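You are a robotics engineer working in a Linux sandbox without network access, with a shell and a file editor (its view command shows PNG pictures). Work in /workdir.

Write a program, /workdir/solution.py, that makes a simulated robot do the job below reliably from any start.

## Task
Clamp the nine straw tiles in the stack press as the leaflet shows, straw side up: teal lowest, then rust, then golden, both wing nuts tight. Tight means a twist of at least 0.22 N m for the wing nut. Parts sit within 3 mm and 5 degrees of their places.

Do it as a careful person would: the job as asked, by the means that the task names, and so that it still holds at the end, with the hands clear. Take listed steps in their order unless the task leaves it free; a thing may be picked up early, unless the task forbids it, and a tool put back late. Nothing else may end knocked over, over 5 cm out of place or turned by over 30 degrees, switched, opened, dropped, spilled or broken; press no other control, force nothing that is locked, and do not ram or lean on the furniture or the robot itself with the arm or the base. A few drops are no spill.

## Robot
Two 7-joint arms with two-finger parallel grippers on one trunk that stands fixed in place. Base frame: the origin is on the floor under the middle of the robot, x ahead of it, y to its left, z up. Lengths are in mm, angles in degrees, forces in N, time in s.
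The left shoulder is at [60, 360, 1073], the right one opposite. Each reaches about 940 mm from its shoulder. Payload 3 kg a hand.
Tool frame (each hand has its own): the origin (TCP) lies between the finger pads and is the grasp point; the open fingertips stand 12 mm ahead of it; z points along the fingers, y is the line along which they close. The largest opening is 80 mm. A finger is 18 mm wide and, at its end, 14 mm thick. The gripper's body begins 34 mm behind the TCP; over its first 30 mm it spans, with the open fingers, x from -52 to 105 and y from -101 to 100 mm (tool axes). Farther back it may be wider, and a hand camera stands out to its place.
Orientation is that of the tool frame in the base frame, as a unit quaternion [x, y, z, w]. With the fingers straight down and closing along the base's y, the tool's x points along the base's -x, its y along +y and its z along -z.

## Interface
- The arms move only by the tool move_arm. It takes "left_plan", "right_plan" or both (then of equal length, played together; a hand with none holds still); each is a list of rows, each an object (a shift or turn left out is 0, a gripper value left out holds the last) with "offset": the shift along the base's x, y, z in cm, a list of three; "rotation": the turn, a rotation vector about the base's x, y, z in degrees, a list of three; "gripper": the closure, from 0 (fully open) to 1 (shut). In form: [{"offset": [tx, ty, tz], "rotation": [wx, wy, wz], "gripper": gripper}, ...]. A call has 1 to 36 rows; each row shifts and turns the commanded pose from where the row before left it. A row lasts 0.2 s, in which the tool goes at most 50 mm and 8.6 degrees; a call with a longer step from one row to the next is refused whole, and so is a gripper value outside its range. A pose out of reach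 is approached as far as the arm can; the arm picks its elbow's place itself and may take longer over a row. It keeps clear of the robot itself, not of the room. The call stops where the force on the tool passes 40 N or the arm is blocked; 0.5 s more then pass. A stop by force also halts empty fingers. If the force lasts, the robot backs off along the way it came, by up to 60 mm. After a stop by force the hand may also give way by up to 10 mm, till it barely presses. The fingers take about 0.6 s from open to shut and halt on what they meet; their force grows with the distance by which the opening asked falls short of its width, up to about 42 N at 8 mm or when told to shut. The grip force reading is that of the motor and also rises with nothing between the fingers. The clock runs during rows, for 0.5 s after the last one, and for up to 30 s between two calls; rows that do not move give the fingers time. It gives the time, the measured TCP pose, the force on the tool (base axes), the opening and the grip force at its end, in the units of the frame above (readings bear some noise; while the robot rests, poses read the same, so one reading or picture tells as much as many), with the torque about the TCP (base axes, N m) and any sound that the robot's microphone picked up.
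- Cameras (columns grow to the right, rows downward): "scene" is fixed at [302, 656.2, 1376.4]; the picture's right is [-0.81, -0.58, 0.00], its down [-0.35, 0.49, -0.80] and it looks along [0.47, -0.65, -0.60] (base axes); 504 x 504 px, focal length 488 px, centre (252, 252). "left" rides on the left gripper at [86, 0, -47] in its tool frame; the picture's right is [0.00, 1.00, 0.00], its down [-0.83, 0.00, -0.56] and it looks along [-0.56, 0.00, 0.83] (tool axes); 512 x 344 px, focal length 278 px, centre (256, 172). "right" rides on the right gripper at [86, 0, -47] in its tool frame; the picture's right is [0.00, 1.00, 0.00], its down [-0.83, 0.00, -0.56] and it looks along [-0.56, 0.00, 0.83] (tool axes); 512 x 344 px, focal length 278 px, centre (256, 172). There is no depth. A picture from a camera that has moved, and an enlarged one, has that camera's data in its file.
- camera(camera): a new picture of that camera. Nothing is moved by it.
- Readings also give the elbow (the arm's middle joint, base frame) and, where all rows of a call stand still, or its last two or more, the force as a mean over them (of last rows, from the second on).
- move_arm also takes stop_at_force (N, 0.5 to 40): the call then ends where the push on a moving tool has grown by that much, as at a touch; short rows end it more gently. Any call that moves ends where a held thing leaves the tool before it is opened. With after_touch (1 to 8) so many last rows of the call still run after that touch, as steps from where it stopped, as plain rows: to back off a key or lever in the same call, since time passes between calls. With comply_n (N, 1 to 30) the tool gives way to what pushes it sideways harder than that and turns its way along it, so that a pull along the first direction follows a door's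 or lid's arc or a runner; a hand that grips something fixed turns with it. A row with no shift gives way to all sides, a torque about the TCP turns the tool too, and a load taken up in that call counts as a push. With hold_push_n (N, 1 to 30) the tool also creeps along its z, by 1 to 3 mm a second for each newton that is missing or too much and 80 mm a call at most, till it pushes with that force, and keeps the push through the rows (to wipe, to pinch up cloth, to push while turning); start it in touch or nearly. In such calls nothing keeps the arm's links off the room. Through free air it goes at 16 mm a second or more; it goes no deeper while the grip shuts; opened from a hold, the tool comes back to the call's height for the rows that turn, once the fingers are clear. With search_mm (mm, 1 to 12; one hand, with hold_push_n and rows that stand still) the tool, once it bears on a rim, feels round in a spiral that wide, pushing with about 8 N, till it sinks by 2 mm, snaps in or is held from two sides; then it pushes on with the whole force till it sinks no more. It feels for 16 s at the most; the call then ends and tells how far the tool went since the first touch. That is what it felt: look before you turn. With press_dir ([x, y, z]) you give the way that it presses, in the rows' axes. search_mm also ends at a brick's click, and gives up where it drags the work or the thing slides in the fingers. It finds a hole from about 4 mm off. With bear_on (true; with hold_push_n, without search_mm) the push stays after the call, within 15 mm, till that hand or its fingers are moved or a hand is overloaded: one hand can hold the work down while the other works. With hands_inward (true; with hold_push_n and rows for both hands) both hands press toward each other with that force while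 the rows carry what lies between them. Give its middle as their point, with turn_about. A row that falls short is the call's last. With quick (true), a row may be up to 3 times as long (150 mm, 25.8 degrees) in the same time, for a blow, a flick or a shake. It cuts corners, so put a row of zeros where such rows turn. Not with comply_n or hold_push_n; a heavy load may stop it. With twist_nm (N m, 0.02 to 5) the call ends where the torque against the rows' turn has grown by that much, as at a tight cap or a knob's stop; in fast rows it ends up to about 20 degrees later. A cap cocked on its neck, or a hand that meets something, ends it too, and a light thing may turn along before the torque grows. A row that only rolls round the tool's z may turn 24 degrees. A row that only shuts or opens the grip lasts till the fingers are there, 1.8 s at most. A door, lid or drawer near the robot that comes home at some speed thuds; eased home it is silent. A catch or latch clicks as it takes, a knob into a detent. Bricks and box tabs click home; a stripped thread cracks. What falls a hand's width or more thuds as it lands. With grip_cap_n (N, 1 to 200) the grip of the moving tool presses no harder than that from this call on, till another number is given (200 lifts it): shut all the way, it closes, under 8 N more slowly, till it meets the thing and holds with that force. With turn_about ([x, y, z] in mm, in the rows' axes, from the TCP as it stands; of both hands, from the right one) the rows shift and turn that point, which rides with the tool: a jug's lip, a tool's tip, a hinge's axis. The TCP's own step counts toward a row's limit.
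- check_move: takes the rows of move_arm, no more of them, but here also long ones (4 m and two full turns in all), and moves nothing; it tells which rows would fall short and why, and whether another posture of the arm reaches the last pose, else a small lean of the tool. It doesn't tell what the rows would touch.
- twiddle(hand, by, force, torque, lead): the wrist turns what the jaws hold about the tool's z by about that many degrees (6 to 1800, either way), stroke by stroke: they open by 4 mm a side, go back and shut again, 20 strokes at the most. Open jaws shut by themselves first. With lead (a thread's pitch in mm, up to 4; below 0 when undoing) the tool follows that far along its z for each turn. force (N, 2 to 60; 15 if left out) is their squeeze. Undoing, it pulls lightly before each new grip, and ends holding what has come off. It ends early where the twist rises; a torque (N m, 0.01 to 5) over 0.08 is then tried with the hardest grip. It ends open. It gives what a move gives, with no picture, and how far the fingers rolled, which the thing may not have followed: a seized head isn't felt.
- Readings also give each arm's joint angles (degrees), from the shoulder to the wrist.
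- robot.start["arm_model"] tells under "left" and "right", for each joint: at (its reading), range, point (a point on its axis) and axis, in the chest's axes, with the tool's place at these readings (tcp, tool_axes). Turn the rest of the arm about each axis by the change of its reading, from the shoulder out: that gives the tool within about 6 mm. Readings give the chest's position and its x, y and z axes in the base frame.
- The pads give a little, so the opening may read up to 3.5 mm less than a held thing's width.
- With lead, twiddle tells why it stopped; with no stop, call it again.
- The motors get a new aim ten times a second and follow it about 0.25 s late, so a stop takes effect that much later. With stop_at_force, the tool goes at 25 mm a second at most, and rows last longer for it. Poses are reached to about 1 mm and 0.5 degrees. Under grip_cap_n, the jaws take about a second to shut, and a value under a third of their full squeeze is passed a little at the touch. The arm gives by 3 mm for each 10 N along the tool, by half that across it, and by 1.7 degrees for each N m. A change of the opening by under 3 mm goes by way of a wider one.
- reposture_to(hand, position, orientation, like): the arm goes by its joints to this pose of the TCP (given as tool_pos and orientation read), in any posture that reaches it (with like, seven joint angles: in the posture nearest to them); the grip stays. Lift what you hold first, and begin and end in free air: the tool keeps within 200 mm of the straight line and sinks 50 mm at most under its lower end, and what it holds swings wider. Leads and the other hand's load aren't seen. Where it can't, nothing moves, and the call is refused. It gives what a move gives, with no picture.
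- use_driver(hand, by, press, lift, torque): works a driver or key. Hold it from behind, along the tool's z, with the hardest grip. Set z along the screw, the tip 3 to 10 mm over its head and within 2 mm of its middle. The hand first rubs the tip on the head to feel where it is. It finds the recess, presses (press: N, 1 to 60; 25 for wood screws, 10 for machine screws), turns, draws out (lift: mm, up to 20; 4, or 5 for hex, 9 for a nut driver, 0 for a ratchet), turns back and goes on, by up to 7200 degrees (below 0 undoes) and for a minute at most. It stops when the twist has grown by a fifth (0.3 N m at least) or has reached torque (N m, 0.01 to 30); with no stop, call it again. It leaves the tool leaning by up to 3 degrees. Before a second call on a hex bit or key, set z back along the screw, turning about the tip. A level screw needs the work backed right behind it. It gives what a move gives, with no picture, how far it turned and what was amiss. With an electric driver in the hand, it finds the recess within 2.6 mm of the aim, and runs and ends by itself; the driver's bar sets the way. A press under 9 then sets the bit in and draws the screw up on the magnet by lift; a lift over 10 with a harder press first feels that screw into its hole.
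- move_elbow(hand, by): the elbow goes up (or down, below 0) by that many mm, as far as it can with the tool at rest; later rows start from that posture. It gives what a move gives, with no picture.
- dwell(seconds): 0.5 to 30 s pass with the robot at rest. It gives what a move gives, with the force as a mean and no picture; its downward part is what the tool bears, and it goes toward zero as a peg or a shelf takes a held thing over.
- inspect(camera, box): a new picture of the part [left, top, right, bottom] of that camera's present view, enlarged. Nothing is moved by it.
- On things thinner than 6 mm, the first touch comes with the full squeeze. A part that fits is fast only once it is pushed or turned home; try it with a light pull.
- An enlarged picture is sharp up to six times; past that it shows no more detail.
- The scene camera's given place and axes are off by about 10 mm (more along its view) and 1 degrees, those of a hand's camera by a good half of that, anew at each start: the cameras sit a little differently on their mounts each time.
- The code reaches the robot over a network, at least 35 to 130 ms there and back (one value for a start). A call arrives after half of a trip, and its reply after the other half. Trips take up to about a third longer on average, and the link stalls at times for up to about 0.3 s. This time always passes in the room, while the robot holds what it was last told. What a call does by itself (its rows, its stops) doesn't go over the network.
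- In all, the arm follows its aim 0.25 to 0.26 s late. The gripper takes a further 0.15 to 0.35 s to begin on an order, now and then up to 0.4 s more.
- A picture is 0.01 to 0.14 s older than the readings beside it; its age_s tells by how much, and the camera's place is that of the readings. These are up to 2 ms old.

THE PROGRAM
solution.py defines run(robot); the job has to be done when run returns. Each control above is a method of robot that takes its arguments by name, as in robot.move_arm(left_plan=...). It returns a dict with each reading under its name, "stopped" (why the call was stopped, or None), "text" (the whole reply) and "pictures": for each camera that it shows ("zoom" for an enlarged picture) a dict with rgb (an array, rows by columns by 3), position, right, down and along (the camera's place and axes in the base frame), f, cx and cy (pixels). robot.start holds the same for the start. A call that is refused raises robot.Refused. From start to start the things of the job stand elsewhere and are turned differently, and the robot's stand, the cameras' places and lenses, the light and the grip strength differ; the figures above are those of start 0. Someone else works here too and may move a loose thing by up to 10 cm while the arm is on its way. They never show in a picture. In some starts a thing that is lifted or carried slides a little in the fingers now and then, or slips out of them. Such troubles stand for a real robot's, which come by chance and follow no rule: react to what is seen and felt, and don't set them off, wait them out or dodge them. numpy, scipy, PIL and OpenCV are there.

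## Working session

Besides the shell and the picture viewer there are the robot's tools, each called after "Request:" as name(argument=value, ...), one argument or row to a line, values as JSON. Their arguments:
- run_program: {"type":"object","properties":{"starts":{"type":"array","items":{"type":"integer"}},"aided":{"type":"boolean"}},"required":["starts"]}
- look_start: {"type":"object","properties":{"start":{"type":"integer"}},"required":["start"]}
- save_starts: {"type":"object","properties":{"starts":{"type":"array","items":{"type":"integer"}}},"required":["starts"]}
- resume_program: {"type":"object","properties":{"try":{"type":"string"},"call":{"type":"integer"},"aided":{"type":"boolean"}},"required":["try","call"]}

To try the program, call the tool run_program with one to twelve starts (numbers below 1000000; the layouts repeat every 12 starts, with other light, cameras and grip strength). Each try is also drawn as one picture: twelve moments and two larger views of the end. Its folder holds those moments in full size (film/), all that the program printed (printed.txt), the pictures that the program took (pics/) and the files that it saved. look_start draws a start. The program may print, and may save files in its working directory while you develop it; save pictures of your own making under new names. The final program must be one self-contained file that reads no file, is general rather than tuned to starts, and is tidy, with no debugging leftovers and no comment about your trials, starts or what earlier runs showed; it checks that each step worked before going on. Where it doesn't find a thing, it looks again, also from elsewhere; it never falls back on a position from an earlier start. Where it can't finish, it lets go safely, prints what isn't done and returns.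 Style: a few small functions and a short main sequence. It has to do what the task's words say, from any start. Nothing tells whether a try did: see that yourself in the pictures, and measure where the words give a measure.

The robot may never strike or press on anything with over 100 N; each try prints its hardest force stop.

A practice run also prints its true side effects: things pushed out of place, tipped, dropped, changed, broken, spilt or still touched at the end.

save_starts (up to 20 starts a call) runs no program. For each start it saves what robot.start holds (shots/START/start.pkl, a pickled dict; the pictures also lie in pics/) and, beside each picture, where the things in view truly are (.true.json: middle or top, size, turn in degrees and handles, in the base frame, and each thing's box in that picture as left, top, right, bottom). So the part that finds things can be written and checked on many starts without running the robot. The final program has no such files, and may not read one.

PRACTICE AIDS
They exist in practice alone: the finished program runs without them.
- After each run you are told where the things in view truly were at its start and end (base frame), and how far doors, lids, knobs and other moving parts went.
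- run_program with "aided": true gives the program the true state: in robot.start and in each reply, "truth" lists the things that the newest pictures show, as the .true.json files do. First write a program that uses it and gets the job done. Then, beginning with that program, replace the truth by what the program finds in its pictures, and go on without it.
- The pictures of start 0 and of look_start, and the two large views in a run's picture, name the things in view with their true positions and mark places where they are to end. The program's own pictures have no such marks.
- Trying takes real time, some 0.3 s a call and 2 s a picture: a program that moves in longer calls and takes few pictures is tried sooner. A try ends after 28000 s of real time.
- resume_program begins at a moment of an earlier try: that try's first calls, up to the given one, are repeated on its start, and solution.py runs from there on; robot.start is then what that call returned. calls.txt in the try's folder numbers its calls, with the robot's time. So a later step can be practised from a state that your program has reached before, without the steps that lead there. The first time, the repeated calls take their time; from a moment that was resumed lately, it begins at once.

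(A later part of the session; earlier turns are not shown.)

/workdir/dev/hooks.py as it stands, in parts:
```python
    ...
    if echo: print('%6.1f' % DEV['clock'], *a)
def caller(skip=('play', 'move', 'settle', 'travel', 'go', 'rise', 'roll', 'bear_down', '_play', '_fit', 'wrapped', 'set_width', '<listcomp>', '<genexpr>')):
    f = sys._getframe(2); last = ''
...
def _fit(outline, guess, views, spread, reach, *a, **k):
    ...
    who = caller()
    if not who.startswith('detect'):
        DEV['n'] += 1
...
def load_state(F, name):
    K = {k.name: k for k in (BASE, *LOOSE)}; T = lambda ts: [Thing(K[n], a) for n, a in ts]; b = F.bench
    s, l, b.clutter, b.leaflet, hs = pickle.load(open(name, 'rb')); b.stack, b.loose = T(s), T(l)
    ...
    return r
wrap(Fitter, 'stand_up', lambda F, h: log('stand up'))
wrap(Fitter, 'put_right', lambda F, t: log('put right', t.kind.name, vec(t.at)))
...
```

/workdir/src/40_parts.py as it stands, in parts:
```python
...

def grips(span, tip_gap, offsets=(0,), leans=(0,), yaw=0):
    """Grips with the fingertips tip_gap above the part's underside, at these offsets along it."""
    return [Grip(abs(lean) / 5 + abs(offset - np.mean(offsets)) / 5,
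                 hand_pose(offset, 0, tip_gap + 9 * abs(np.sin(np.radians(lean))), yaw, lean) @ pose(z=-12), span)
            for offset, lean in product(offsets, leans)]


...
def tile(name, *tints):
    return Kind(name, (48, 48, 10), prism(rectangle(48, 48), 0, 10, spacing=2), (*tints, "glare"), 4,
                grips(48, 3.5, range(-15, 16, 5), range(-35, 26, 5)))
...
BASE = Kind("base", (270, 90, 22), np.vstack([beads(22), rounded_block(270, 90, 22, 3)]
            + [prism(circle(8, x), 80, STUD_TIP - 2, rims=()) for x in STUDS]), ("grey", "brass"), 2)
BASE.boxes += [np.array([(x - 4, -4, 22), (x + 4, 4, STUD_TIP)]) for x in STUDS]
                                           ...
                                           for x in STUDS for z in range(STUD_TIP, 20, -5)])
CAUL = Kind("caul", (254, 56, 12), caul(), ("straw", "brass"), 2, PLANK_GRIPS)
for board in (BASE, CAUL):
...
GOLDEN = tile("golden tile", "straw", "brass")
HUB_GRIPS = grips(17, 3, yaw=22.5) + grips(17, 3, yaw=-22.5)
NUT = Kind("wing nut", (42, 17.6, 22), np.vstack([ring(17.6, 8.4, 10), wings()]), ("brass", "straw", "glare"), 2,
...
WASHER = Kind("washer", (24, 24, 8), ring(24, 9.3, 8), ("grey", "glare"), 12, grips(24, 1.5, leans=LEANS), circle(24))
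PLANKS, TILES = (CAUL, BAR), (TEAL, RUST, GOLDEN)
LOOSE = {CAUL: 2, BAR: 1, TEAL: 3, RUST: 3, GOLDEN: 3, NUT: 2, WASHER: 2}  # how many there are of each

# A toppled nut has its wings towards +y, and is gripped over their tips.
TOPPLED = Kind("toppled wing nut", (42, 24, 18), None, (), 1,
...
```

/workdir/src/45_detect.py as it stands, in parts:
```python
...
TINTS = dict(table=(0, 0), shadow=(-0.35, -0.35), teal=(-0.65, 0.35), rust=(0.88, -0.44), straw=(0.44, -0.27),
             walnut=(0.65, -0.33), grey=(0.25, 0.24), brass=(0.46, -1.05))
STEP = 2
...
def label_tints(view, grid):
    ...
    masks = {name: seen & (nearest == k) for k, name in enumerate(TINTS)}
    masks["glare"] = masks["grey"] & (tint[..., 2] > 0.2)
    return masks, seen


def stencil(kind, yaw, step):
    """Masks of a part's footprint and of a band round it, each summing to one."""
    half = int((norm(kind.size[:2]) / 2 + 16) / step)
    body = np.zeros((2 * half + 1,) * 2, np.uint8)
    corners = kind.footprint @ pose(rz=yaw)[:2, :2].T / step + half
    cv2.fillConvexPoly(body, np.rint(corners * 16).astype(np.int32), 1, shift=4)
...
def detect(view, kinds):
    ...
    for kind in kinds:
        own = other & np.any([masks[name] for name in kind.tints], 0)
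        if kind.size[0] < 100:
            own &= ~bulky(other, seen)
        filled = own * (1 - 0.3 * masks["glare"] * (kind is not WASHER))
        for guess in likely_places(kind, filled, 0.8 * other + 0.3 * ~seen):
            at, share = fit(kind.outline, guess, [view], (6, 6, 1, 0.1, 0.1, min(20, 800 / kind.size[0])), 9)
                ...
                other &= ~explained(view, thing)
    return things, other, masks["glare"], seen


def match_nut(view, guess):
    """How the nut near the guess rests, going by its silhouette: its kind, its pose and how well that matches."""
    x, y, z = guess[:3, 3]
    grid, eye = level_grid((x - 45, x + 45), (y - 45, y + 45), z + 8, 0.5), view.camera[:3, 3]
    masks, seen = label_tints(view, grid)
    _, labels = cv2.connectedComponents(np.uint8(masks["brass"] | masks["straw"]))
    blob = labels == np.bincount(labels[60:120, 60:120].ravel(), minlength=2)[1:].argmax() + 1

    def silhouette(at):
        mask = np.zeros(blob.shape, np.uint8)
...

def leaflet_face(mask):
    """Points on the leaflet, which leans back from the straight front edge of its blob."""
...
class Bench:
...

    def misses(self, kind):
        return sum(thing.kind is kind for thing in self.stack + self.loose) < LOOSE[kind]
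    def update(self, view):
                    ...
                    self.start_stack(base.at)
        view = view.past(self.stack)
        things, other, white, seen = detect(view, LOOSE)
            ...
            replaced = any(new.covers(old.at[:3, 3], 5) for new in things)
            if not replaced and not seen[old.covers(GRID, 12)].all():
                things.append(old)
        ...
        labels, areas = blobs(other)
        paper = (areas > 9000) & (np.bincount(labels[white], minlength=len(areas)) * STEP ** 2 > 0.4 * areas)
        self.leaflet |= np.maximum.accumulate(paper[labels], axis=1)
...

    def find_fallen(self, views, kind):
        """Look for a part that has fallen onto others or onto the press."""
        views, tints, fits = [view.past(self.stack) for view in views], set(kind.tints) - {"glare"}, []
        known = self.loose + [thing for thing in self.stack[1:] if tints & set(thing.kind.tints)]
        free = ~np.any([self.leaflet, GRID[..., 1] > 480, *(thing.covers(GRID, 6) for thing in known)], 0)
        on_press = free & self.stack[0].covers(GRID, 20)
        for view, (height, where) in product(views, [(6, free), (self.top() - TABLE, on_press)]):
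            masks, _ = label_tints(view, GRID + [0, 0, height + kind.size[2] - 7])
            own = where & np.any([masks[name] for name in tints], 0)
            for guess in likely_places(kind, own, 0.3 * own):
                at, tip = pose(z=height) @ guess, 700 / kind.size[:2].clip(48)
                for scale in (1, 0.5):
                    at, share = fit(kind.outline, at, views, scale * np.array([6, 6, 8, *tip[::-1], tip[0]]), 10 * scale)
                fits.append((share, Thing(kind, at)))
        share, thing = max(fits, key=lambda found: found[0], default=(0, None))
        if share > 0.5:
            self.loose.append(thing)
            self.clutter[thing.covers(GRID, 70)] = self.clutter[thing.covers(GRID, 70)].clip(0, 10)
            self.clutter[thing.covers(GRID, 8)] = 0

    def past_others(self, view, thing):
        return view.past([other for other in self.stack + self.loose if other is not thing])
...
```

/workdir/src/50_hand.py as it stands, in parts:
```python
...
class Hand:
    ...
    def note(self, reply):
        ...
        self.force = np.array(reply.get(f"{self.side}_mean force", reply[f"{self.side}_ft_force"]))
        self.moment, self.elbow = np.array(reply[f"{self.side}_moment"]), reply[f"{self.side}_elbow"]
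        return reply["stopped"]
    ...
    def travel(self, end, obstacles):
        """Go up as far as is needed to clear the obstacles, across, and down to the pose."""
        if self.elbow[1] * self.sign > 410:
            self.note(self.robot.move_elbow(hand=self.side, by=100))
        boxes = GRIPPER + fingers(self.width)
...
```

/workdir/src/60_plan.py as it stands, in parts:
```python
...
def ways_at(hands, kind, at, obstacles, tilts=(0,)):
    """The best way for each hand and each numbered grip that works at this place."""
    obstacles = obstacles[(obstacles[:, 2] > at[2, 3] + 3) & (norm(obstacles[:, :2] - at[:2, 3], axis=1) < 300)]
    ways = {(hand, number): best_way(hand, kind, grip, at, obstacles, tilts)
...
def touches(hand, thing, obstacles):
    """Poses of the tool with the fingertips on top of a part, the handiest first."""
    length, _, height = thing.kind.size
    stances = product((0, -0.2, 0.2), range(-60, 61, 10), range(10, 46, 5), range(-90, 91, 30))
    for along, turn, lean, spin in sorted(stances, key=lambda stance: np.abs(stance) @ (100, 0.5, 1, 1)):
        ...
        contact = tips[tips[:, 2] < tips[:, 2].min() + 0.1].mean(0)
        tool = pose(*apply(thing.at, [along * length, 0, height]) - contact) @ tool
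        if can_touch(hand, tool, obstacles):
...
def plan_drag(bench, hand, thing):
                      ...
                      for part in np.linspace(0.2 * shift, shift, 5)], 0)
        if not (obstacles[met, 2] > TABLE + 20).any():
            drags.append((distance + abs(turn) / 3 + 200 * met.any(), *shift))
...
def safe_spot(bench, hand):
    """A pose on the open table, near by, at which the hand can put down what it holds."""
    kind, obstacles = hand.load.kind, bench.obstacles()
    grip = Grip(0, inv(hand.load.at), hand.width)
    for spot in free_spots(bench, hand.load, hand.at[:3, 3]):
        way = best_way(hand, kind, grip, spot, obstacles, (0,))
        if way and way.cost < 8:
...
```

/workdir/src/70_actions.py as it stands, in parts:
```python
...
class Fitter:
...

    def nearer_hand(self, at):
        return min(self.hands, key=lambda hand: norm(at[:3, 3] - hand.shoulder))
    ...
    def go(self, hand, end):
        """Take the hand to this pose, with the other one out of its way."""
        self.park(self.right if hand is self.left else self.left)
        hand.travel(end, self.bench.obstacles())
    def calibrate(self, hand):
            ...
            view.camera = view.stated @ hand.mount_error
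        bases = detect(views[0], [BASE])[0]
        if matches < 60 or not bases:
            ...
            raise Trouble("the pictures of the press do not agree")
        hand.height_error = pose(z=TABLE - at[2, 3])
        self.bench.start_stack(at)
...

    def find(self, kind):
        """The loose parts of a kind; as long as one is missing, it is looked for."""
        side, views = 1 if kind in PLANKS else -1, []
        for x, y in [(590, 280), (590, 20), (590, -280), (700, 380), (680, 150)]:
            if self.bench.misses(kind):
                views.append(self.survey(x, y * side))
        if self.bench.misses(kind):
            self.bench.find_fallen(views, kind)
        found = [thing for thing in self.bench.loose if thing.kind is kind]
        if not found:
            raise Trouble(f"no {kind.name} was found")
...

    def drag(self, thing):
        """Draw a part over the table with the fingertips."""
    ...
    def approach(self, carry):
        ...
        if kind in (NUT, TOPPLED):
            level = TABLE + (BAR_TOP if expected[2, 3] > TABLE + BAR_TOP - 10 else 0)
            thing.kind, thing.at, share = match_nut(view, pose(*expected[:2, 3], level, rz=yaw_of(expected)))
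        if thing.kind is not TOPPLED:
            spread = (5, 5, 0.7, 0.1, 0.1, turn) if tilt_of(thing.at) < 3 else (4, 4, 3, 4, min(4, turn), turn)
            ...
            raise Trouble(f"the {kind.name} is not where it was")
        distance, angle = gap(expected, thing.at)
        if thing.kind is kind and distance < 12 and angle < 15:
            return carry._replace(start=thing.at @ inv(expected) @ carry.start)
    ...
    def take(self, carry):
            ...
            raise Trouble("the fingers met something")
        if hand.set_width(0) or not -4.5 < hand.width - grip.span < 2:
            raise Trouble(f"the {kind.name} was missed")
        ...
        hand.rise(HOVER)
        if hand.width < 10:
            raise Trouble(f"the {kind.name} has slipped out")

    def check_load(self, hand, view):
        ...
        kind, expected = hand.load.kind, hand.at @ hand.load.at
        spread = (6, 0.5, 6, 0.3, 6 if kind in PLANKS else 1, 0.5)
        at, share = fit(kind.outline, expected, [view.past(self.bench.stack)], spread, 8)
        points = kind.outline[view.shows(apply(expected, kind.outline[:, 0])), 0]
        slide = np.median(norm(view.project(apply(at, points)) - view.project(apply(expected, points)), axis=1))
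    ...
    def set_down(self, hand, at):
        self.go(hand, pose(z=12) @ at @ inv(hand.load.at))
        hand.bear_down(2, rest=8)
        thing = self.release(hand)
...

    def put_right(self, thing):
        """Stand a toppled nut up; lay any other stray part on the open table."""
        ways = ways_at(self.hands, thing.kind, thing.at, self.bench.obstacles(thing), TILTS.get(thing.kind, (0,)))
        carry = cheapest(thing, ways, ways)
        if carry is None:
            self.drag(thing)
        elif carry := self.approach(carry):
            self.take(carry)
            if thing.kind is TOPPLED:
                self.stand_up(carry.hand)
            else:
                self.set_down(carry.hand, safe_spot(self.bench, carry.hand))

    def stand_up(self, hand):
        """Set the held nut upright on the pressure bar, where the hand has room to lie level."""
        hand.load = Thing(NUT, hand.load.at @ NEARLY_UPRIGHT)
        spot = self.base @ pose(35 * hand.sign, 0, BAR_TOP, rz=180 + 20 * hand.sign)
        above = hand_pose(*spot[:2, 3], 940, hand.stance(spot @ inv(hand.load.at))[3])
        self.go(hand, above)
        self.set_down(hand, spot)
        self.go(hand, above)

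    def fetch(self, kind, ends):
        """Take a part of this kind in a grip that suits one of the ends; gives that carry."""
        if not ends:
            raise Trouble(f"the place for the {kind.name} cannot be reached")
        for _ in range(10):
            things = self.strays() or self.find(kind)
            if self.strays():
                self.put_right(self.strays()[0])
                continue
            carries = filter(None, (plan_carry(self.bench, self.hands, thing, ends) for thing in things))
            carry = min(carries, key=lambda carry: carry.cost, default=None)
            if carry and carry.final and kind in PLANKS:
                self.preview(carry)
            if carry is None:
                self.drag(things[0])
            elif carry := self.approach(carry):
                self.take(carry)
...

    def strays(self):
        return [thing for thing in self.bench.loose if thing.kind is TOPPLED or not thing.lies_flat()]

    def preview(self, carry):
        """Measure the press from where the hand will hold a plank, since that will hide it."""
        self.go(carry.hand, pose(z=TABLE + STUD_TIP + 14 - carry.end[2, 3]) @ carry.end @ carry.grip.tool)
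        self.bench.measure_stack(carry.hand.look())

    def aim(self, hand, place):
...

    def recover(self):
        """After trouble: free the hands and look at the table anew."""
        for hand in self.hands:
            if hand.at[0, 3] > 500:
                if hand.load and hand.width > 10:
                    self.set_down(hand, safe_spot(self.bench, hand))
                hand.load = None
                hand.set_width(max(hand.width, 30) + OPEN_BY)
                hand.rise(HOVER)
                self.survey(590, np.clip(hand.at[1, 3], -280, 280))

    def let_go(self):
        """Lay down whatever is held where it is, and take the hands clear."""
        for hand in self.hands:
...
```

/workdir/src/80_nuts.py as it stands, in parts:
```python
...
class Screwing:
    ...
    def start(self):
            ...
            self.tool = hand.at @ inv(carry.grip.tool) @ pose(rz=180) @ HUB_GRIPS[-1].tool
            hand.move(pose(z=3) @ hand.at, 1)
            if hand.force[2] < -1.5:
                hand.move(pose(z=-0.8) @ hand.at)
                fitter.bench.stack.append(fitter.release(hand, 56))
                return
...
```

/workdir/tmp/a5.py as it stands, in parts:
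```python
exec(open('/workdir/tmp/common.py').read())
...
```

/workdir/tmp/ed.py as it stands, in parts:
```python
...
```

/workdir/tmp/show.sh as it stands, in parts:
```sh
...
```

```bash
cd /workdir; rm -rf tmp/old; cp -r src tmp/old
cat > tmp/e1.py <<'E'
exec(open('/workdir/tmp/ed.py').read())
# nuts
between(N,"            hand.move(pose(z=3) @ hand.at, 1)","                fitter.bench.stack.append",
"""            height = hand.at[2, 3]
            hand.move(pose(z=5) @ hand.at, 1)
            if hand.at[2, 3] < height + 1.5:
""")
# parts
sub(P,'''def grips(span, tip_gap, offsets=(0,), leans=(0,), yaw=0):
    """Grips with the fingertips tip_gap above the part's underside, at these offsets along it."""
    return [Grip(abs(lean) / 5 + abs(offset - np.mean(offsets)) / 5,
                 hand_pose(offset, 0, tip_gap + 9 * abs(np.sin(np.radians(lean))), yaw, lean) @ pose(z=-12), span)
            for offset, lean in product(offsets, leans)]
''','''def grips(span, tip_gap, offsets=(0,), leans=(0,), yaws=(0,), cost=0):
    """Grips with the fingertips tip_gap above the part's underside, at these offsets along it."""
    return [Grip(cost + abs(lean) / 5 + abs(offset - np.mean(offsets)) / 5,
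                 hand_pose(offset, 0, tip_gap + 9 * abs(np.sin(np.radians(lean))), yaw, lean) @ pose(z=-12), span)
            for offset, lean, yaw in product(offsets, leans, yaws)]
''')
sub(P,'''    return Kind(name, (48, 48, 10), prism(rectangle(48, 48), 0, 10, spacing=2), (*tints, "glare"), 4,''','''    return Kind(name, (48, 48, 10), prism(rectangle(48, 48), 0, 10, spacing=2), tints, 4,''')
sub(P,'("straw", "brass"), 2, PLANK_GRIPS)','("straw", "brass", "plywood"), 2, PLANK_GRIPS)')
sub(P,'("grey", "brass"), 2)','("grey", "glare", "brass", "plywood"), 2)')
between(P,"HUB_GRIPS = ","PLANKS, TILES","""HUB_GRIPS = grips(17, 3, yaws=(22.5, -22.5))
ROUGH_GRIPS = grips(42, 2, leans=LEANS, yaws=range(0, 360, 30), cost=50)
NUT = Kind("wing nut", (42, 17.6, 22), np.vstack([ring(17.6, 8.4, 10), wings()]), ("brass", "straw"), 2,
           HUB_GRIPS + grips(42, 6, leans=LEANS, yaws=[90]) + ROUGH_GRIPS,
           [(-21, -3), (0, -10), (21, -3), (21, 3), (0, 10), (-21, 3)])
WASHER = Kind("washer", (24, 24, 8), ring(24, 9.3, 8), ("grey", "glare", "plywood"), 12,
              grips(24, 1.5, leans=LEANS), circle(24))
""")
between(P,"# A toppled nut has","NEARLY_UPRIGHT","""# Parts that have fallen over are put right in their first grip; the others serve to get them into the open.
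# A toppled nut has its wings towards +y.
FLIPPED = tile("upturned tile", "plywood")
FLIPPED.grips = grips(48, 3.5, cost=-50) + FLIPPED.grips
TOPPLED = Kind("toppled wing nut", (42, 24, 18), None, (), 1,
               [Grip(0, pose(y=4) @ grip.tool, 41) for grip in grips(41, 0.5, leans=[10], yaws=[-90])] + ROUGH_GRIPS)
""")
# detect
sub(D,"walnut=(0.65, -0.33), grey=(0.25, 0.24), brass=(0.46, -1.05))","walnut=(0.65, -0.33), grey=(0.25, 0.24), brass=(0.46, -1.05), plywood=(0.41, 0.03))")
sub(D,"""    masks["glare"] = masks["grey"] & (tint[..., 2] > 0.2)
    return masks, seen
""","""    masks["glare"] = masks["grey"] & (tint[..., 2] > 0.2)
    return masks, seen


def likeness(kind, masks):
    \"\"\"How much each place looks like this kind of part; washed-out places count for a share.\"\"\"
    washed = 0.5 * masks["glare"] + 0.3 * masks["plywood"]
    return np.max([washed * (kind not in PLANKS), *(masks[name] for name in kind.tints)], 0)
""")
sub(D,"""        own = other & np.any([masks[name] for name in kind.tints], 0)
        if kind.size[0] < 100:
            own &= ~bulky(other, seen)
        filled = own * (1 - 0.3 * masks["glare"] * (kind is not WASHER))
        for guess in likely_places(kind, filled, 0.8 * other + 0.3 * ~seen):""","""        free = other if kind.size[0] > 100 else other & ~bulky(other, seen)
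        for guess in likely_places(kind, free * likeness(kind, masks), 0.8 * other + 0.3 * ~seen):""")
sub(D,'return things, other, masks["glare"], seen','return things, other, masks["glare"] | masks["plywood"], seen')
between(D,"    def misses(self, kind):","        view = view.past(self.stack)","""    def strays(self):
        return [thing for thing in self.loose if thing.kind not in LOOSE or not thing.lies_flat()]

    def misses(self, kind):
        return sum(thing.kind is kind for thing in self.stack + self.loose) < LOOSE[kind] and not self.strays()

    def update(self, view):
""")
sub(D,"""            if not replaced and not seen[old.covers(GRID, 12)].all():""","""            if not replaced and (not seen[old.covers(GRID, 12)].all() or other[old.covers(GRID, 0)].mean() > 0.8):""")
E
python3 tmp/e1.py; cat > tmp/a8.py <<'E'
import os,sys,glob,pickle,json
def env(d):
    g={}
    for f in sorted(glob.glob(d+'/[0-9]*.py')): exec(compile(open(f).read(),f,'exec'),g)
    return g
O,Nw=env('/workdir/tmp/old'),env('/workdir/src');np=O['np'];cv2=O['cv2'];pose=O['pose']
MOUNT=np.eye(4);MOUNT[:3,:3]=O['Rotation'].from_matrix(np.array([[0,1,0],[-.83,0,-.56],[-.56,0,.83]]).T).as_matrix();MOUNT[:3,3]=86,0,-47
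def surveys(d,g,limit=3):
    fs=sorted(glob.glob(d+'/state_*.pkl'))
    if not fs: return
    hs=pickle.load(open(fs[0],'rb'))[4];n=0
    for f in sorted(glob.glob(d+'/pics/*_[lr]*.json'))[2:]:
        p=json.load(open(f))
        if p['position'][2]<1110: continue
        p['rgb']=cv2.imread(f[:-4]+'png')[...,::-1].copy();e,_,he=hs['right' in f]
        v=g['View'](p,[]);tool=v.stated@np.linalg.inv(MOUNT);v.blockers=[(tool,b+[[-2],[2]]) for b in g['fingers'](82)];v.camera=he@v.stated@e
        yield f,v
        n+=1
        if n>=limit: return
if __name__=='__main__':
  tot=0
  for d in sorted(glob.glob('/workdir/runs/021_start1?')+glob.glob('/workdir/runs/021_start10?')+glob.glob('/workdir/runs/019_*'))[int(sys.argv[1])::2]:
    for (f,v),(_,w) in zip(surveys(d,O,2),surveys(d,Nw,2)):
        r=[]
        for g,x in ((O,v),(Nw,w)):
            r.append({(t.kind.name,*np.round(t.at[:2,3]/1).tolist()) for t in g['detect'](x,[g['BASE'],*g['LOOSE']])[0]})
        far=lambda a,B:not any(a[0]==b[0] and abs(a[1]-b[1])+abs(a[2]-b[2])<6 for b in B)
        tot+=len(r[0]);lost=[a for a in r[0] if far(a,r[1])];new=[a for a in r[1] if far(a,r[0])]
        if lost or new: print(f[14:],'lost',lost,'new',new)
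  print(tot)
E
(python3 tmp/a8.py 0 & python3 tmp/a8.py 1; wait)
```

```text
021_start100/pics/024_left.json lost [('wing nut', 889.0, -206.0)] new []
021_start18/pics/022_left.json lost [] new [('base', 1063.0, 65.0)]
135
153
```

```bash
cd /workdir; cat > tmp/a9.py <<'E'
__name__='x';exec(open('/workdir/tmp/a8.py').read())
for d in sorted(glob.glob('/workdir/runs/021_start1*')+glob.glob('/workdir/runs/019_*')):
    out=[]
    for f,v in surveys(d,Nw,2):
        lf=pickle.load(open(sorted(glob.glob(d+'/state_*.pkl'))[0],'rb'))[3]
        m,seen=Nw['label_tints'](v,Nw['GRID']);k=lf&seen
        if k.sum()>500: out.append((round(m['glare'][k].mean(),2),round(m['plywood'][k].mean(),2)))
    print(d[14:],*[tuple(map(float,o)) for o in out],end=' | ')
E
python3 tmp/a9.py
```

```text
019_start0 (0.55, 0.1) (0.62, 0.15) | 019_start11 (0.58, 0.09) (0.45, 0.1) | 019_start120 | 019_start121 | 019_start125 | 019_start3 (0.56, 0.1) (0.62, 0.15) | 019_start4 (0.54, 0.09) (0.48, 0.08) | 019_start8 (0.52, 0.1) (0.44, 0.09) | 021_start100 (0.52, 0.1) (0.49, 0.11) | 021_start105 (0.54, 0.13) (0.46, 0.12) | 021_start12 (0.51, 0.08) (0.64, 0.13) | 021_start13 (0.5, 0.1) (0.5, 0.14) | 021_start14 (0.58, 0.09) (0.5, 0.11) | 021_start15 (0.58, 0.1) (0.58, 0.14) | 021_start16 (0.5, 0.11) (0.49, 0.09) | 021_start17 (0.59, 0.12) (0.49, 0.12) | 021_start18 (0.49, 0.07) (0.57, 0.09) | 021_start19 (0.57, 0.08) (0.46, 0.08) | 
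```

```bash
cd /workdir; cat > tmp/e2.py <<'E'
exec(open('/workdir/tmp/ed.py').read())
sub(P,'("grey", "glare", "brass", "plywood"), 2)','("grey", "brass"), 2)')
sub(P,'("grey", "glare", "plywood"), 12,\n              grips','("grey", "plywood"), 12,\n              grips')
sub(D,'masks["glare"] | masks["plywood"], seen','masks["glare"], seen')
sub(D,'> 0.4 * areas','> areas / 3')
between(D,"    def find_fallen(self","    def past_others","""    def find_fallen(self, views, kind):
        \"\"\"Look for a part that has fallen over, or onto others, or onto the press.\"\"\"
        known = self.loose + [thing for thing in self.stack[1:] if set(kind.tints) & set(thing.kind.tints)]
        free = ~np.any([self.leaflet, GRID[..., 1] > 480, *(thing.covers(GRID, 6) for thing in known)], 0)
        levels = [(0, free), (self.top() - TABLE, free & self.stack[0].covers(GRID, 20))]
        views, found = [view.past(self.stack) for view in views], []
        for view, shape, (height, where) in product(views, [kind] + [FLIPPED] * (kind in TILES), levels):
            masks, _ = label_tints(view, GRID + [0, 0, height + kind.size[2] - 7])
            own = where * likeness(shape, masks)
            found += [fit_fallen(shape, pose(z=height) @ guess, [view] + [v for v in views if v is not view])
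                      for guess in likely_places(shape, own, 0.3 * own)]
        thing, share = max(found, key=lambda match: match[1], default=(None, 0))
        if share > 0.55:
            self.loose.append(thing)
            self.clutter[thing.covers(GRID, 70)] = self.clutter[thing.covers(GRID, 70)].clip(0, 10)
            self.clutter[thing.covers(GRID, 8)] = 0

""")
between(D,"def match_nut(view, guess):",'    x, y, z = guess',"""def match_nut(view, guess):
    \"\"\"How a nut near the guess rests: its kind, its pose and how well that matches.

    On the table it goes by the silhouette; on the bar, which looks too much like brass, by the edges.\"\"\"
    if guess[2, 3] > TABLE + 20:
        fits = [fit(NUT.outline, guess @ pose(rz=turn), [view], (8, 8, 0.7, 0.1, 0.1, 10), 10)
                for turn in range(-90, 90, 15)]
        return NUT, *max(fits, key=lambda found: found[1])
""")
sub(D,"def leaflet_face(mask):",'''def fit_fallen(kind, guess, views):
    """A fallen part near the guess, and how well it matches; tiles and planks may lie aslant."""
    if kind is NUT:
        kind, at, share = match_nut(views[0], guess)
    elif kind is WASHER:
        at, share = fit(kind.outline, guess, views, (6, 6, 1, 0.1, 0.1, 1), 9)
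    else:
        at, (pitch, roll) = pose(z=5) @ guess, 700 / kind.size[:2]
        for scale in (1, 0.5):
            at, share = fit(kind.outline, at, views, scale * np.array([6, 6, 8, roll, pitch, pitch]), 10 * scale)
    return Thing(kind, at), share


def leaflet_face(mask):''')
# hand
sub(H,'self.moment, self.elbow = np.array(reply[f"{self.side}_moment"]), reply[f"{self.side}_elbow"]','self.moment, self.swivel = np.array(reply[f"{self.side}_moment"]), reply[f"{self.side}_joint angles"][2]')
sub(H,"""        if self.elbow[1] * self.sign > 410:
            self.note(self.robot.move_elbow(hand=self.side, by=100))""","""        if abs(self.swivel) > 25:
            self.note(self.robot.move_elbow(hand=self.side, by=100))""")
# plan
sub(L,"""    obstacles = obstacles[(obstacles[:, 2] > at[2, 3] + 3) & (norm""","""    floor = Thing(kind, at).corners()[:, 2].min()
    obstacles = obstacles[(obstacles[:, 2] > floor + 3) & (norm""")
between(L,"    length, _, height = thing.kind.size\n    stances","        tool = hand_pose(0, 0, 0, homeward","""    offsets = (0, -0.25, 0.25)
    stances = product(offsets, offsets, range(-60, 61, 10), range(10, 46, 5), range(-90, 91, 30))
    for x, y, turn, lean, spin in sorted(stances, key=lambda stance: np.abs(stance) @ (80, 80, 0.5, 1, 1)):
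""")
sub(L,"[along * length, 0, height])","[x, y, 1] * thing.kind.size)")
sub(L,"        if not (obstacles[met, 2] > TABLE + 20).any():","        if not (obstacles[met, 2] > TABLE + 20).any() and thing.at[0, 3] + shift[0] > 600:")
sub(L,'''"""A pose on the open table, near by, at which''','''"""A pose on the open table at which''')
sub(L,"""    for spot in free_spots(bench, hand.load, hand.at[:3, 3]):
        way = best_way(hand, kind, grip, spot, obstacles, (0,))""","""    for spot, turn in product(free_spots(bench, hand.load, (600, 120 * hand.sign, TABLE)), (0, 180)):
        way = best_way(hand, kind, grip, spot @ pose(rz=turn), obstacles, (0,))""")
# actions
sub(A,"""    def nearer_hand(self, at):""","""    def other(self, hand):
        return self.right if hand is self.left else self.left

    def nearer_hand(self, at):""")
sub(A,"self.park(self.right if hand is self.left else self.left)","self.park(self.other(hand))")
between(A,"        bases = detect(views[0], [BASE])[0]","        hand.height_error = pose(z=TABLE","""        fits = [fit(BASE.outline, base.at, views, (3, 3, 4, 0.05, 0.05, 1), 5) for base in detect(views[0], [BASE])[0]]
        at, share = max(fits, key=lambda found: found[1], default=(None, 0))
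        if matches < 60 or share < 0.7:
            raise Trouble("the press was not found")
""")
between(A,'    def find(self, kind):','    def drag(self',"""    def find(self, kind):
        \"\"\"As long as a part of this kind is missing, look for it, from one place after another.\"\"\"
        side, views = 1 if kind in PLANKS else -1, []
        for x, y in [(590, 280), (590, 20), (590, -280), (700, 380), (680, 150)]:
            if self.bench.misses(kind):
                views.append(self.survey(x, y * side))
        if self.bench.misses(kind):
            self.bench.find_fallen(views, kind)

""")
sub(A,"""            level = TABLE + (BAR_TOP if expected[2, 3] > TABLE + BAR_TOP - 10 else 0)
            thing.kind, thing.at, share = match_nut(view, pose(*expected[:2, 3], level, rz=yaw_of(expected)))
""","""            thing.kind, thing.at, share = match_nut(view, expected)
""")
sub(A,"""        distance, angle = gap(expected, thing.at)
        if thing.kind is kind and distance""","""        distance, angle = gap(expected, thing.at)
        if thing.kind is kind and distance""")
sub(A,"""        if hand.set_width(0) or not -4.5 < hand.width - grip.span < 2:""","""        narrowest = 8 if kind in (NUT, TOPPLED) else grip.span - 4.5
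        if hand.set_width(0) or not narrowest < hand.width < grip.span + 2:""")
sub(A,"""        if hand.width < 10:
            raise Trouble(f"the {kind.name} has slipped out")""","""        if hand.width < 8:
            raise Trouble(f"the {kind.name} has slipped out")""")
sub(A,"""        spread = (6, 0.5, 6, 0.3, 6 if kind in PLANKS else 1, 0.5)
        at, share = fit(kind.outline, expected, [view.past(self.bench.stack)], spread, 8)
""","""        searches = [((6, 0.5, 6, 0.3, 6, 0.5), 8)] if kind in PLANKS else [((r, 0.5, r, 0.3, 1, 0.5), r + 1) for r in (2, 7)]
        fits = [fit(kind.outline, expected, [view.past(self.bench.stack)], *search) for search in searches]
        at, share = max(fits, key=lambda found: found[1])
""")
sub(A,"hand.bear_down(2, rest=8)","hand.bear_down(3, rest=16)")
between(A,"    def put_right(self, thing):","    def stand_up",'''    def put_right(self, thing):
        """Stand a toppled nut up, turn a tile over, or lay a stray part on the open table."""
        ways = ways_at(self.hands, thing.kind, thing.at, self.bench.obstacles(thing), TILTS.get(thing.kind, (0,)))
        carry = cheapest(thing, ways, ways)
        if carry is None:
            self.drag(thing)
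        elif carry := self.approach(carry):
            self.take(carry)
            if carry.grip is TOPPLED.grips[0]:
                self.stand_up(carry.hand)
            elif carry.grip is FLIPPED.grips[0]:
                self.turn_over(carry.hand)
            else:
                self.set_down(carry.hand, safe_spot(self.bench, carry.hand))

    def turn_over(self, giver):
        """Pass the held tile to the other hand, which takes it from the straw side and lays it down."""
        taker = self.other(giver)
        apart = {hand: hand_pose(620, 250 * hand.sign, 1000) for hand in self.hands}
        facing = {hand: hand_pose(640, 10.5 * hand.sign, 1000, 0, -45 * hand.sign, 90 * hand.sign) for hand in self.hands}
        taker.set_width(70)
        for hand in (giver, taker):
            hand.travel(apart[hand], self.bench.obstacles())
            hand.settle(facing[hand] @ pose(z=-60))
        for hand in (giver, taker):
            hand.settle(facing[hand])
        taker.set_width(0)
        if taker.width < 40:
            raise Trouble("the tile was not handed over")
        giver.set_width(70)
        giver.load, taker.load = None, Thing(FLIPPED, inv(FLIPPED.grips[0].tool))
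        for hand in (giver, taker):
            hand.settle(facing[hand] @ pose(z=-60), 5)
            hand.settle(apart[hand], 5)
        self.set_down(taker, safe_spot(self.bench, taker))
        self.bench.loose.pop()

''')
sub(A,"""            things = self.strays() or self.find(kind)
            if self.strays():
                self.put_right(self.strays()[0])
                continue
""","""            self.find(kind)
            if self.bench.strays():
                self.put_right(self.bench.strays()[0])
                continue
            things = [thing for thing in self.bench.loose if thing.kind is kind]
            if not things:
                raise Trouble(f"no {kind.name} was found")
""")
sub(A,"for _ in range(10):\n            self.find","for _ in range(12):\n            self.find")
between(A,"    def strays(self):","    def preview","")
between(A,"    def recover(self):","    def let_go",'''    def recover(self):
        """After trouble: free the hands and look at the table anew."""
        for hand in [hand for hand in self.hands if hand.at[0, 3] > 500]:
            if hand.load and hand.width > 8:
                self.set_down(hand, safe_spot(self.bench, hand))
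            hand.load = None
            hand.set_width(max(hand.width, 30) + OPEN_BY)
            hand.rise(HOVER)
            self.survey(590, np.clip(hand.at[1, 3], -280, 280))
            if len(self.bench.stack) == 1:
                self.calibrate(hand)  # the bare base may have been moved

''')
sub(K,"K = {k.name: k for k in (BASE, *LOOSE)}","K = {k.name: k for k in (BASE, FLIPPED, TOPPLED, *LOOSE)}")
sub(K,"wrap(Fitter, 'stand_up'","wrap(Fitter, 'turn_over', lambda F, h: log('turn over'))\nwrap(Fitter, 'stand_up'")
sub(K,"    if not who.startswith('detect'):","    if not who.startswith(('detect', 'fit_fallen', 'match_nut')):")
sub(K,"'<listcomp>', '<genexpr>')","'<listcomp>', '<genexpr>', '<dictcomp>')")
sub('/workdir/tmp/common.py',"(BASE,TOPPLED,*LOOSE)","(BASE,TOPPLED,FLIPPED,*LOOSE)")
sub('/workdir/tmp/a5.py',"(BASE,TOPPLED,*LOOSE)","(BASE,TOPPLED,FLIPPED,*LOOSE)")
E
python3 tmp/e2.py; python3 tmp/a2.py | tail -16 | head -8; cat > tmp/a10.py <<'E'
__name__='x';exec(open('/workdir/tmp/a5.py').read())
ims=[]
for f in ('202/fallen004','202/fallen007','202/fallen019','203/fallen005','203/fallen016','203/fallen046','100/fallen025','105/fallen045','13/fallen077'):
    kind,views,b=loadfallen(f'runs/021_start{f}.pkl');t0=time.time()
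    if '105' in f or '100' in f: b.loose=[t for t in b.loose]
    if f=='202/fallen004': b.loose=[t for t in b.loose if abs(t.at[0,3]-643)+abs(t.at[1,3]+113)>5]
    n=len(b.loose);b.find_fallen(views,kind);new=b.loose[n:]
    print(f,kind.name,[(t.kind.name,vec(t.at)) for t in new],round(time.time()-t0))
    v=views[0];im=cv2.resize(v.rgb,None,fx=2,fy=2,interpolation=cv2.INTER_CUBIC)
    for t in new: draw(v,(t.kind.outline if t.kind.outline is not None else NUT.outline),t.at,im,sc=2)
    ims.append(im[:500,350:])
save(ims,3)
E
python3 tmp/a10.py
```

```text
caul [744.17 344.48 740.33  -0.01  -0.02  87.85]
caul [650.8  302.57 740.53  -0.02  -0.02  96.36]
15990 [ 881.41 -306.93  761.6 ] (26382, 2)
6 6.838602542877197
[ 911.25 -368.13  764.96  189.88  -35.     -0.  ] 25.946501468946508
[ 932.13 -377.56  764.94  189.88  -40.     -0.  ] 10.271936453859553
[ 909.96 -368.35  764.94  189.88  -40.     -0.  ] 31.692749393405848
[ 930.84 -377.78  764.82  189.88  -45.     -0.  ] 14.138514742026132
202/fallen004 teal tile [('upturned tile', array([ 643.48, -112.82,  739.78,    0.56,   -2.87,    1.07]))] 14
202/fallen007 teal tile [('teal tile', array([ 666.51, -163.9 ,  742.47,   10.36,   -1.79,   -1.08]))] 13
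202/fallen019 teal tile [('upturned tile', array([ 643.15, -112.61,  740.16,    1.11,   -1.75,    1.16]))] 11
203/fallen005 rust tile [('rust tile', array([768.7 ,  -2.89, 764.53,  -0.39,  -1.93,  14.37]))] 13
203/fallen016 golden tile [('upturned tile', array([ 796.84, -294.92,  746.49,   -0.74,   14.36,    1.38]))] 13
203/fallen046 teal tile [('upturned tile', array([ 799.29, -297.96,  745.75,   -1.66,   13.65,    7.06]))] 16
100/fallen025 wing nut [('toppled wing nut', array([545.62,   7.2 , 740.  ,   0.  ,   0.  , -52.  ]))] 38
105/fallen045 wing nut [('wing nut', array([ 808.32, -149.1 ,  809.35,   -0.  ,   -0.  ,   60.46]))] 45
13/fallen077 wing nut [('wing nut', array([826.23, -43.13, 842.1 ,  -0.  ,  -0.  ,  24.27]))] 49
```

View /workdir/tmp/s.png

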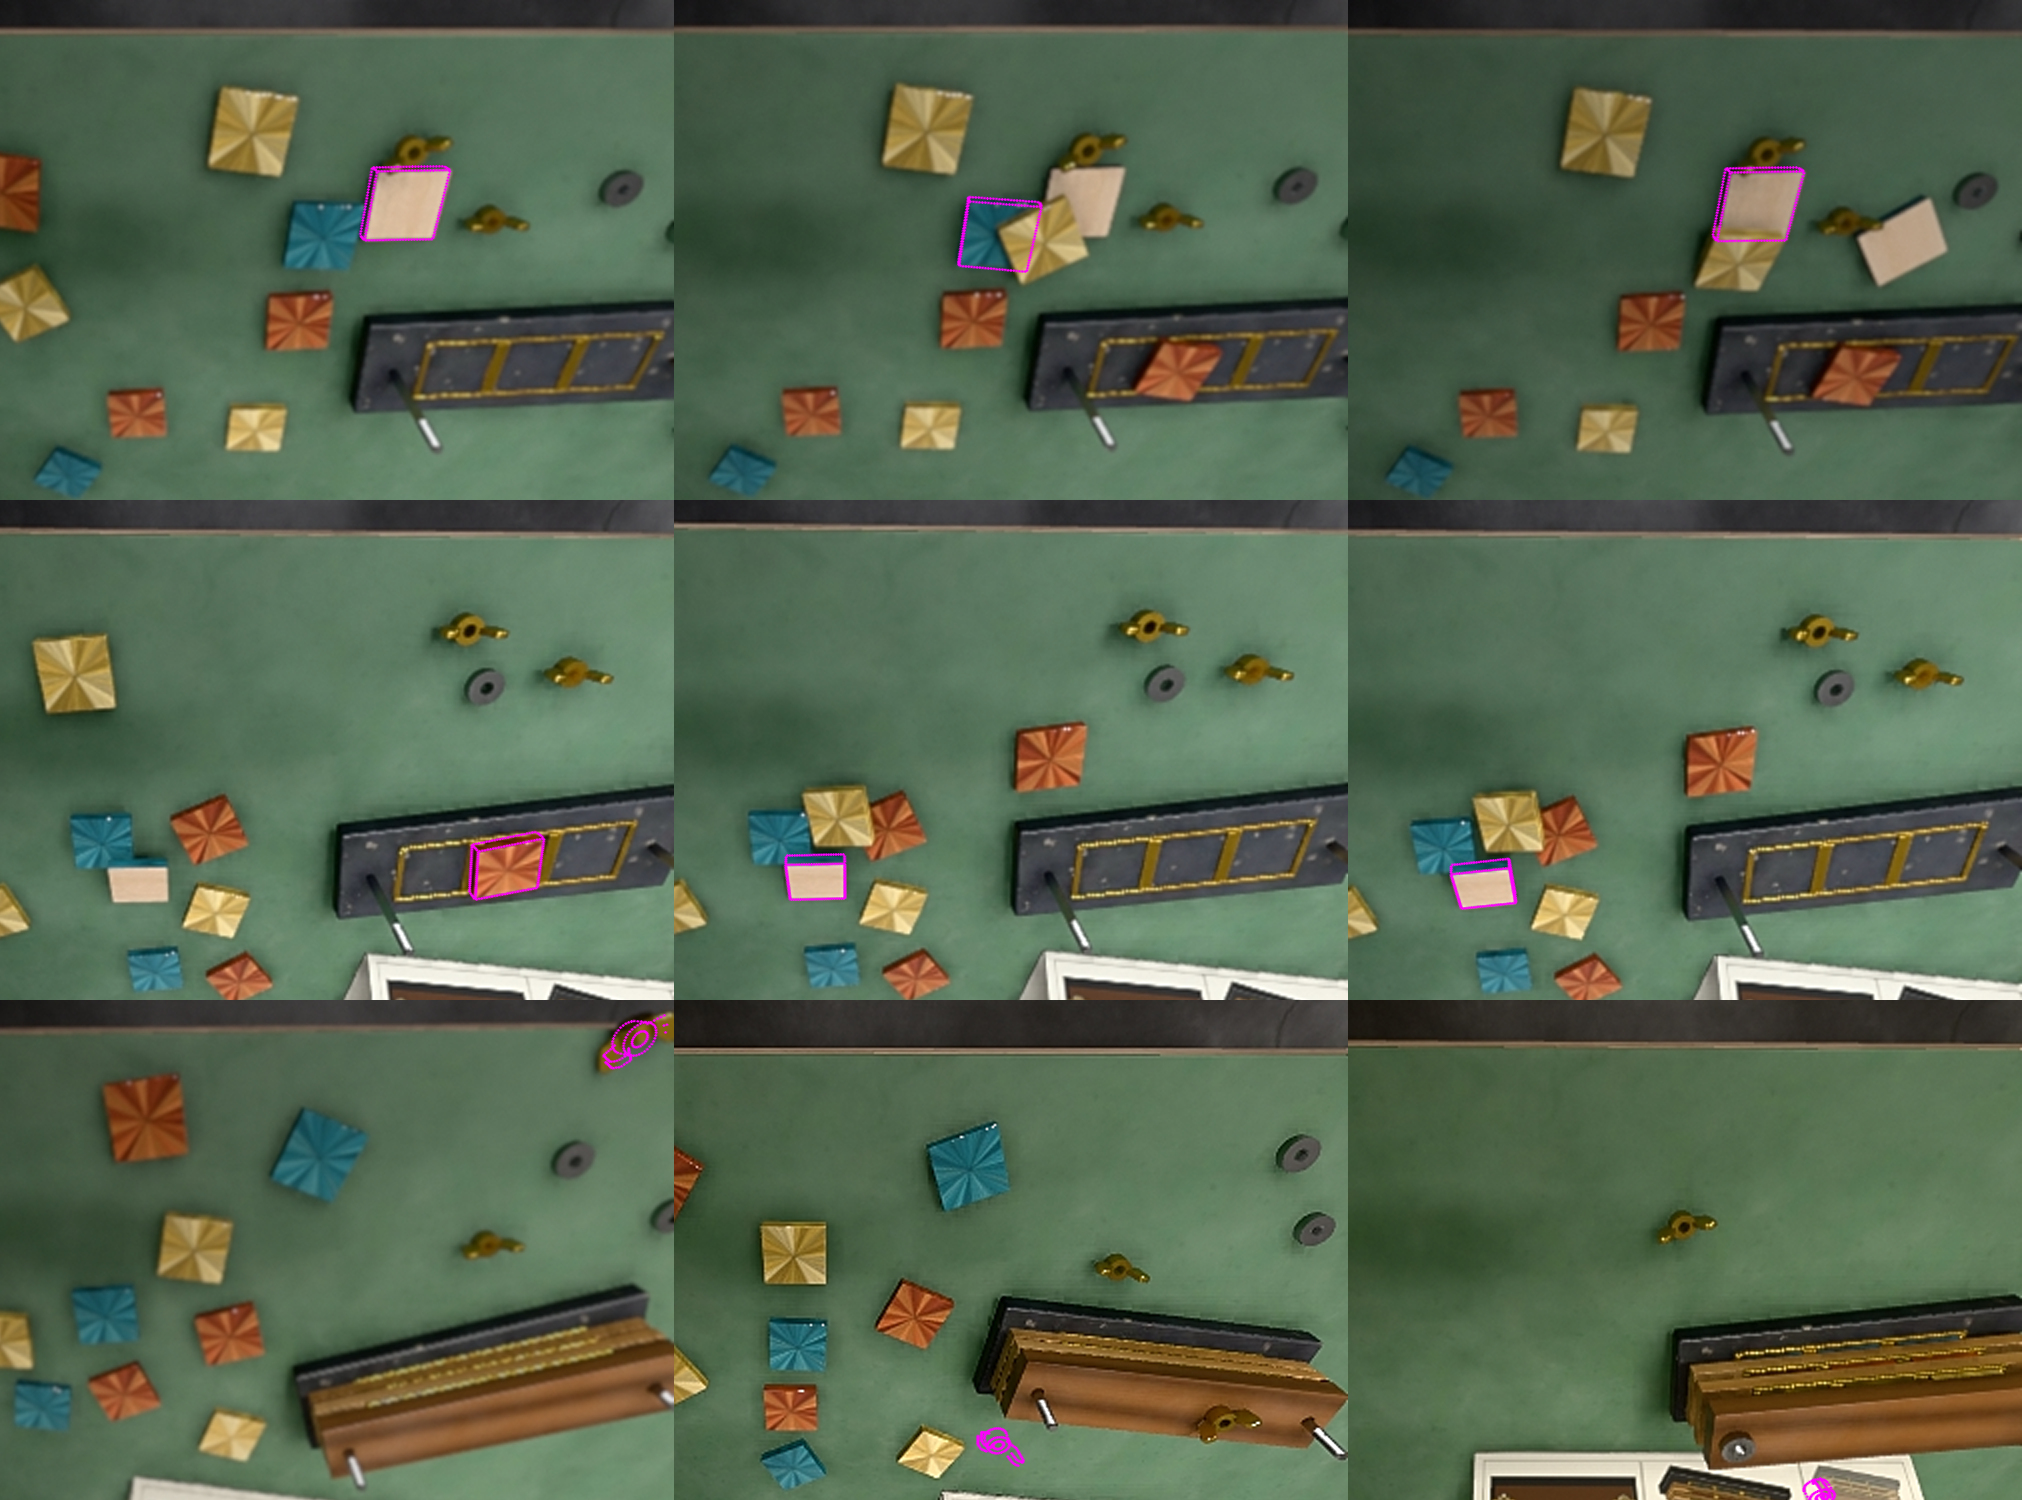

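```bash
cd /workdir; cat > tmp/e3.py <<'E'
exec(open('/workdir/tmp/ed.py').read())
between(D,"        known = self.loose + [thing for","        views, found =","""        known = self.loose + [thing for thing in self.stack if thing.kind is kind]
        free = ~np.any([self.leaflet, GRID[..., 1] > 480, *(thing.covers(GRID, 6) for thing in known)], 0)
        top = max(thing.at[2, 3] + thing.kind.size[2] for thing in self.stack if thing.kind not in (WASHER, NUT))
        levels = [(0, free), (top - TABLE, free & self.stack[0].covers(GRID, 0))]
""")
between(D,"    def top(self):","    def strays","")
E
python3 tmp/e3.py; grep -n "top()" src/*; sed -i "s/for f in ('202.*:$/for f in ('203\/fallen005','105\/fallen045','100\/fallen025'):/" tmp/a10.py; python3 tmp/a10.py
```

```text
203/fallen005 rust tile [('rust tile', array([768.7 ,  -2.89, 764.53,  -0.39,  -1.93,  14.37]))] 16
105/fallen045 wing nut [('wing nut', array([783.1 ,  18.29, 809.51,   0.  ,   0.  , 121.2 ]))] 26
100/fallen025 wing nut [('toppled wing nut', array([545.62,   7.2 , 740.  ,   0.  ,   0.  , -52.  ]))] 26
```

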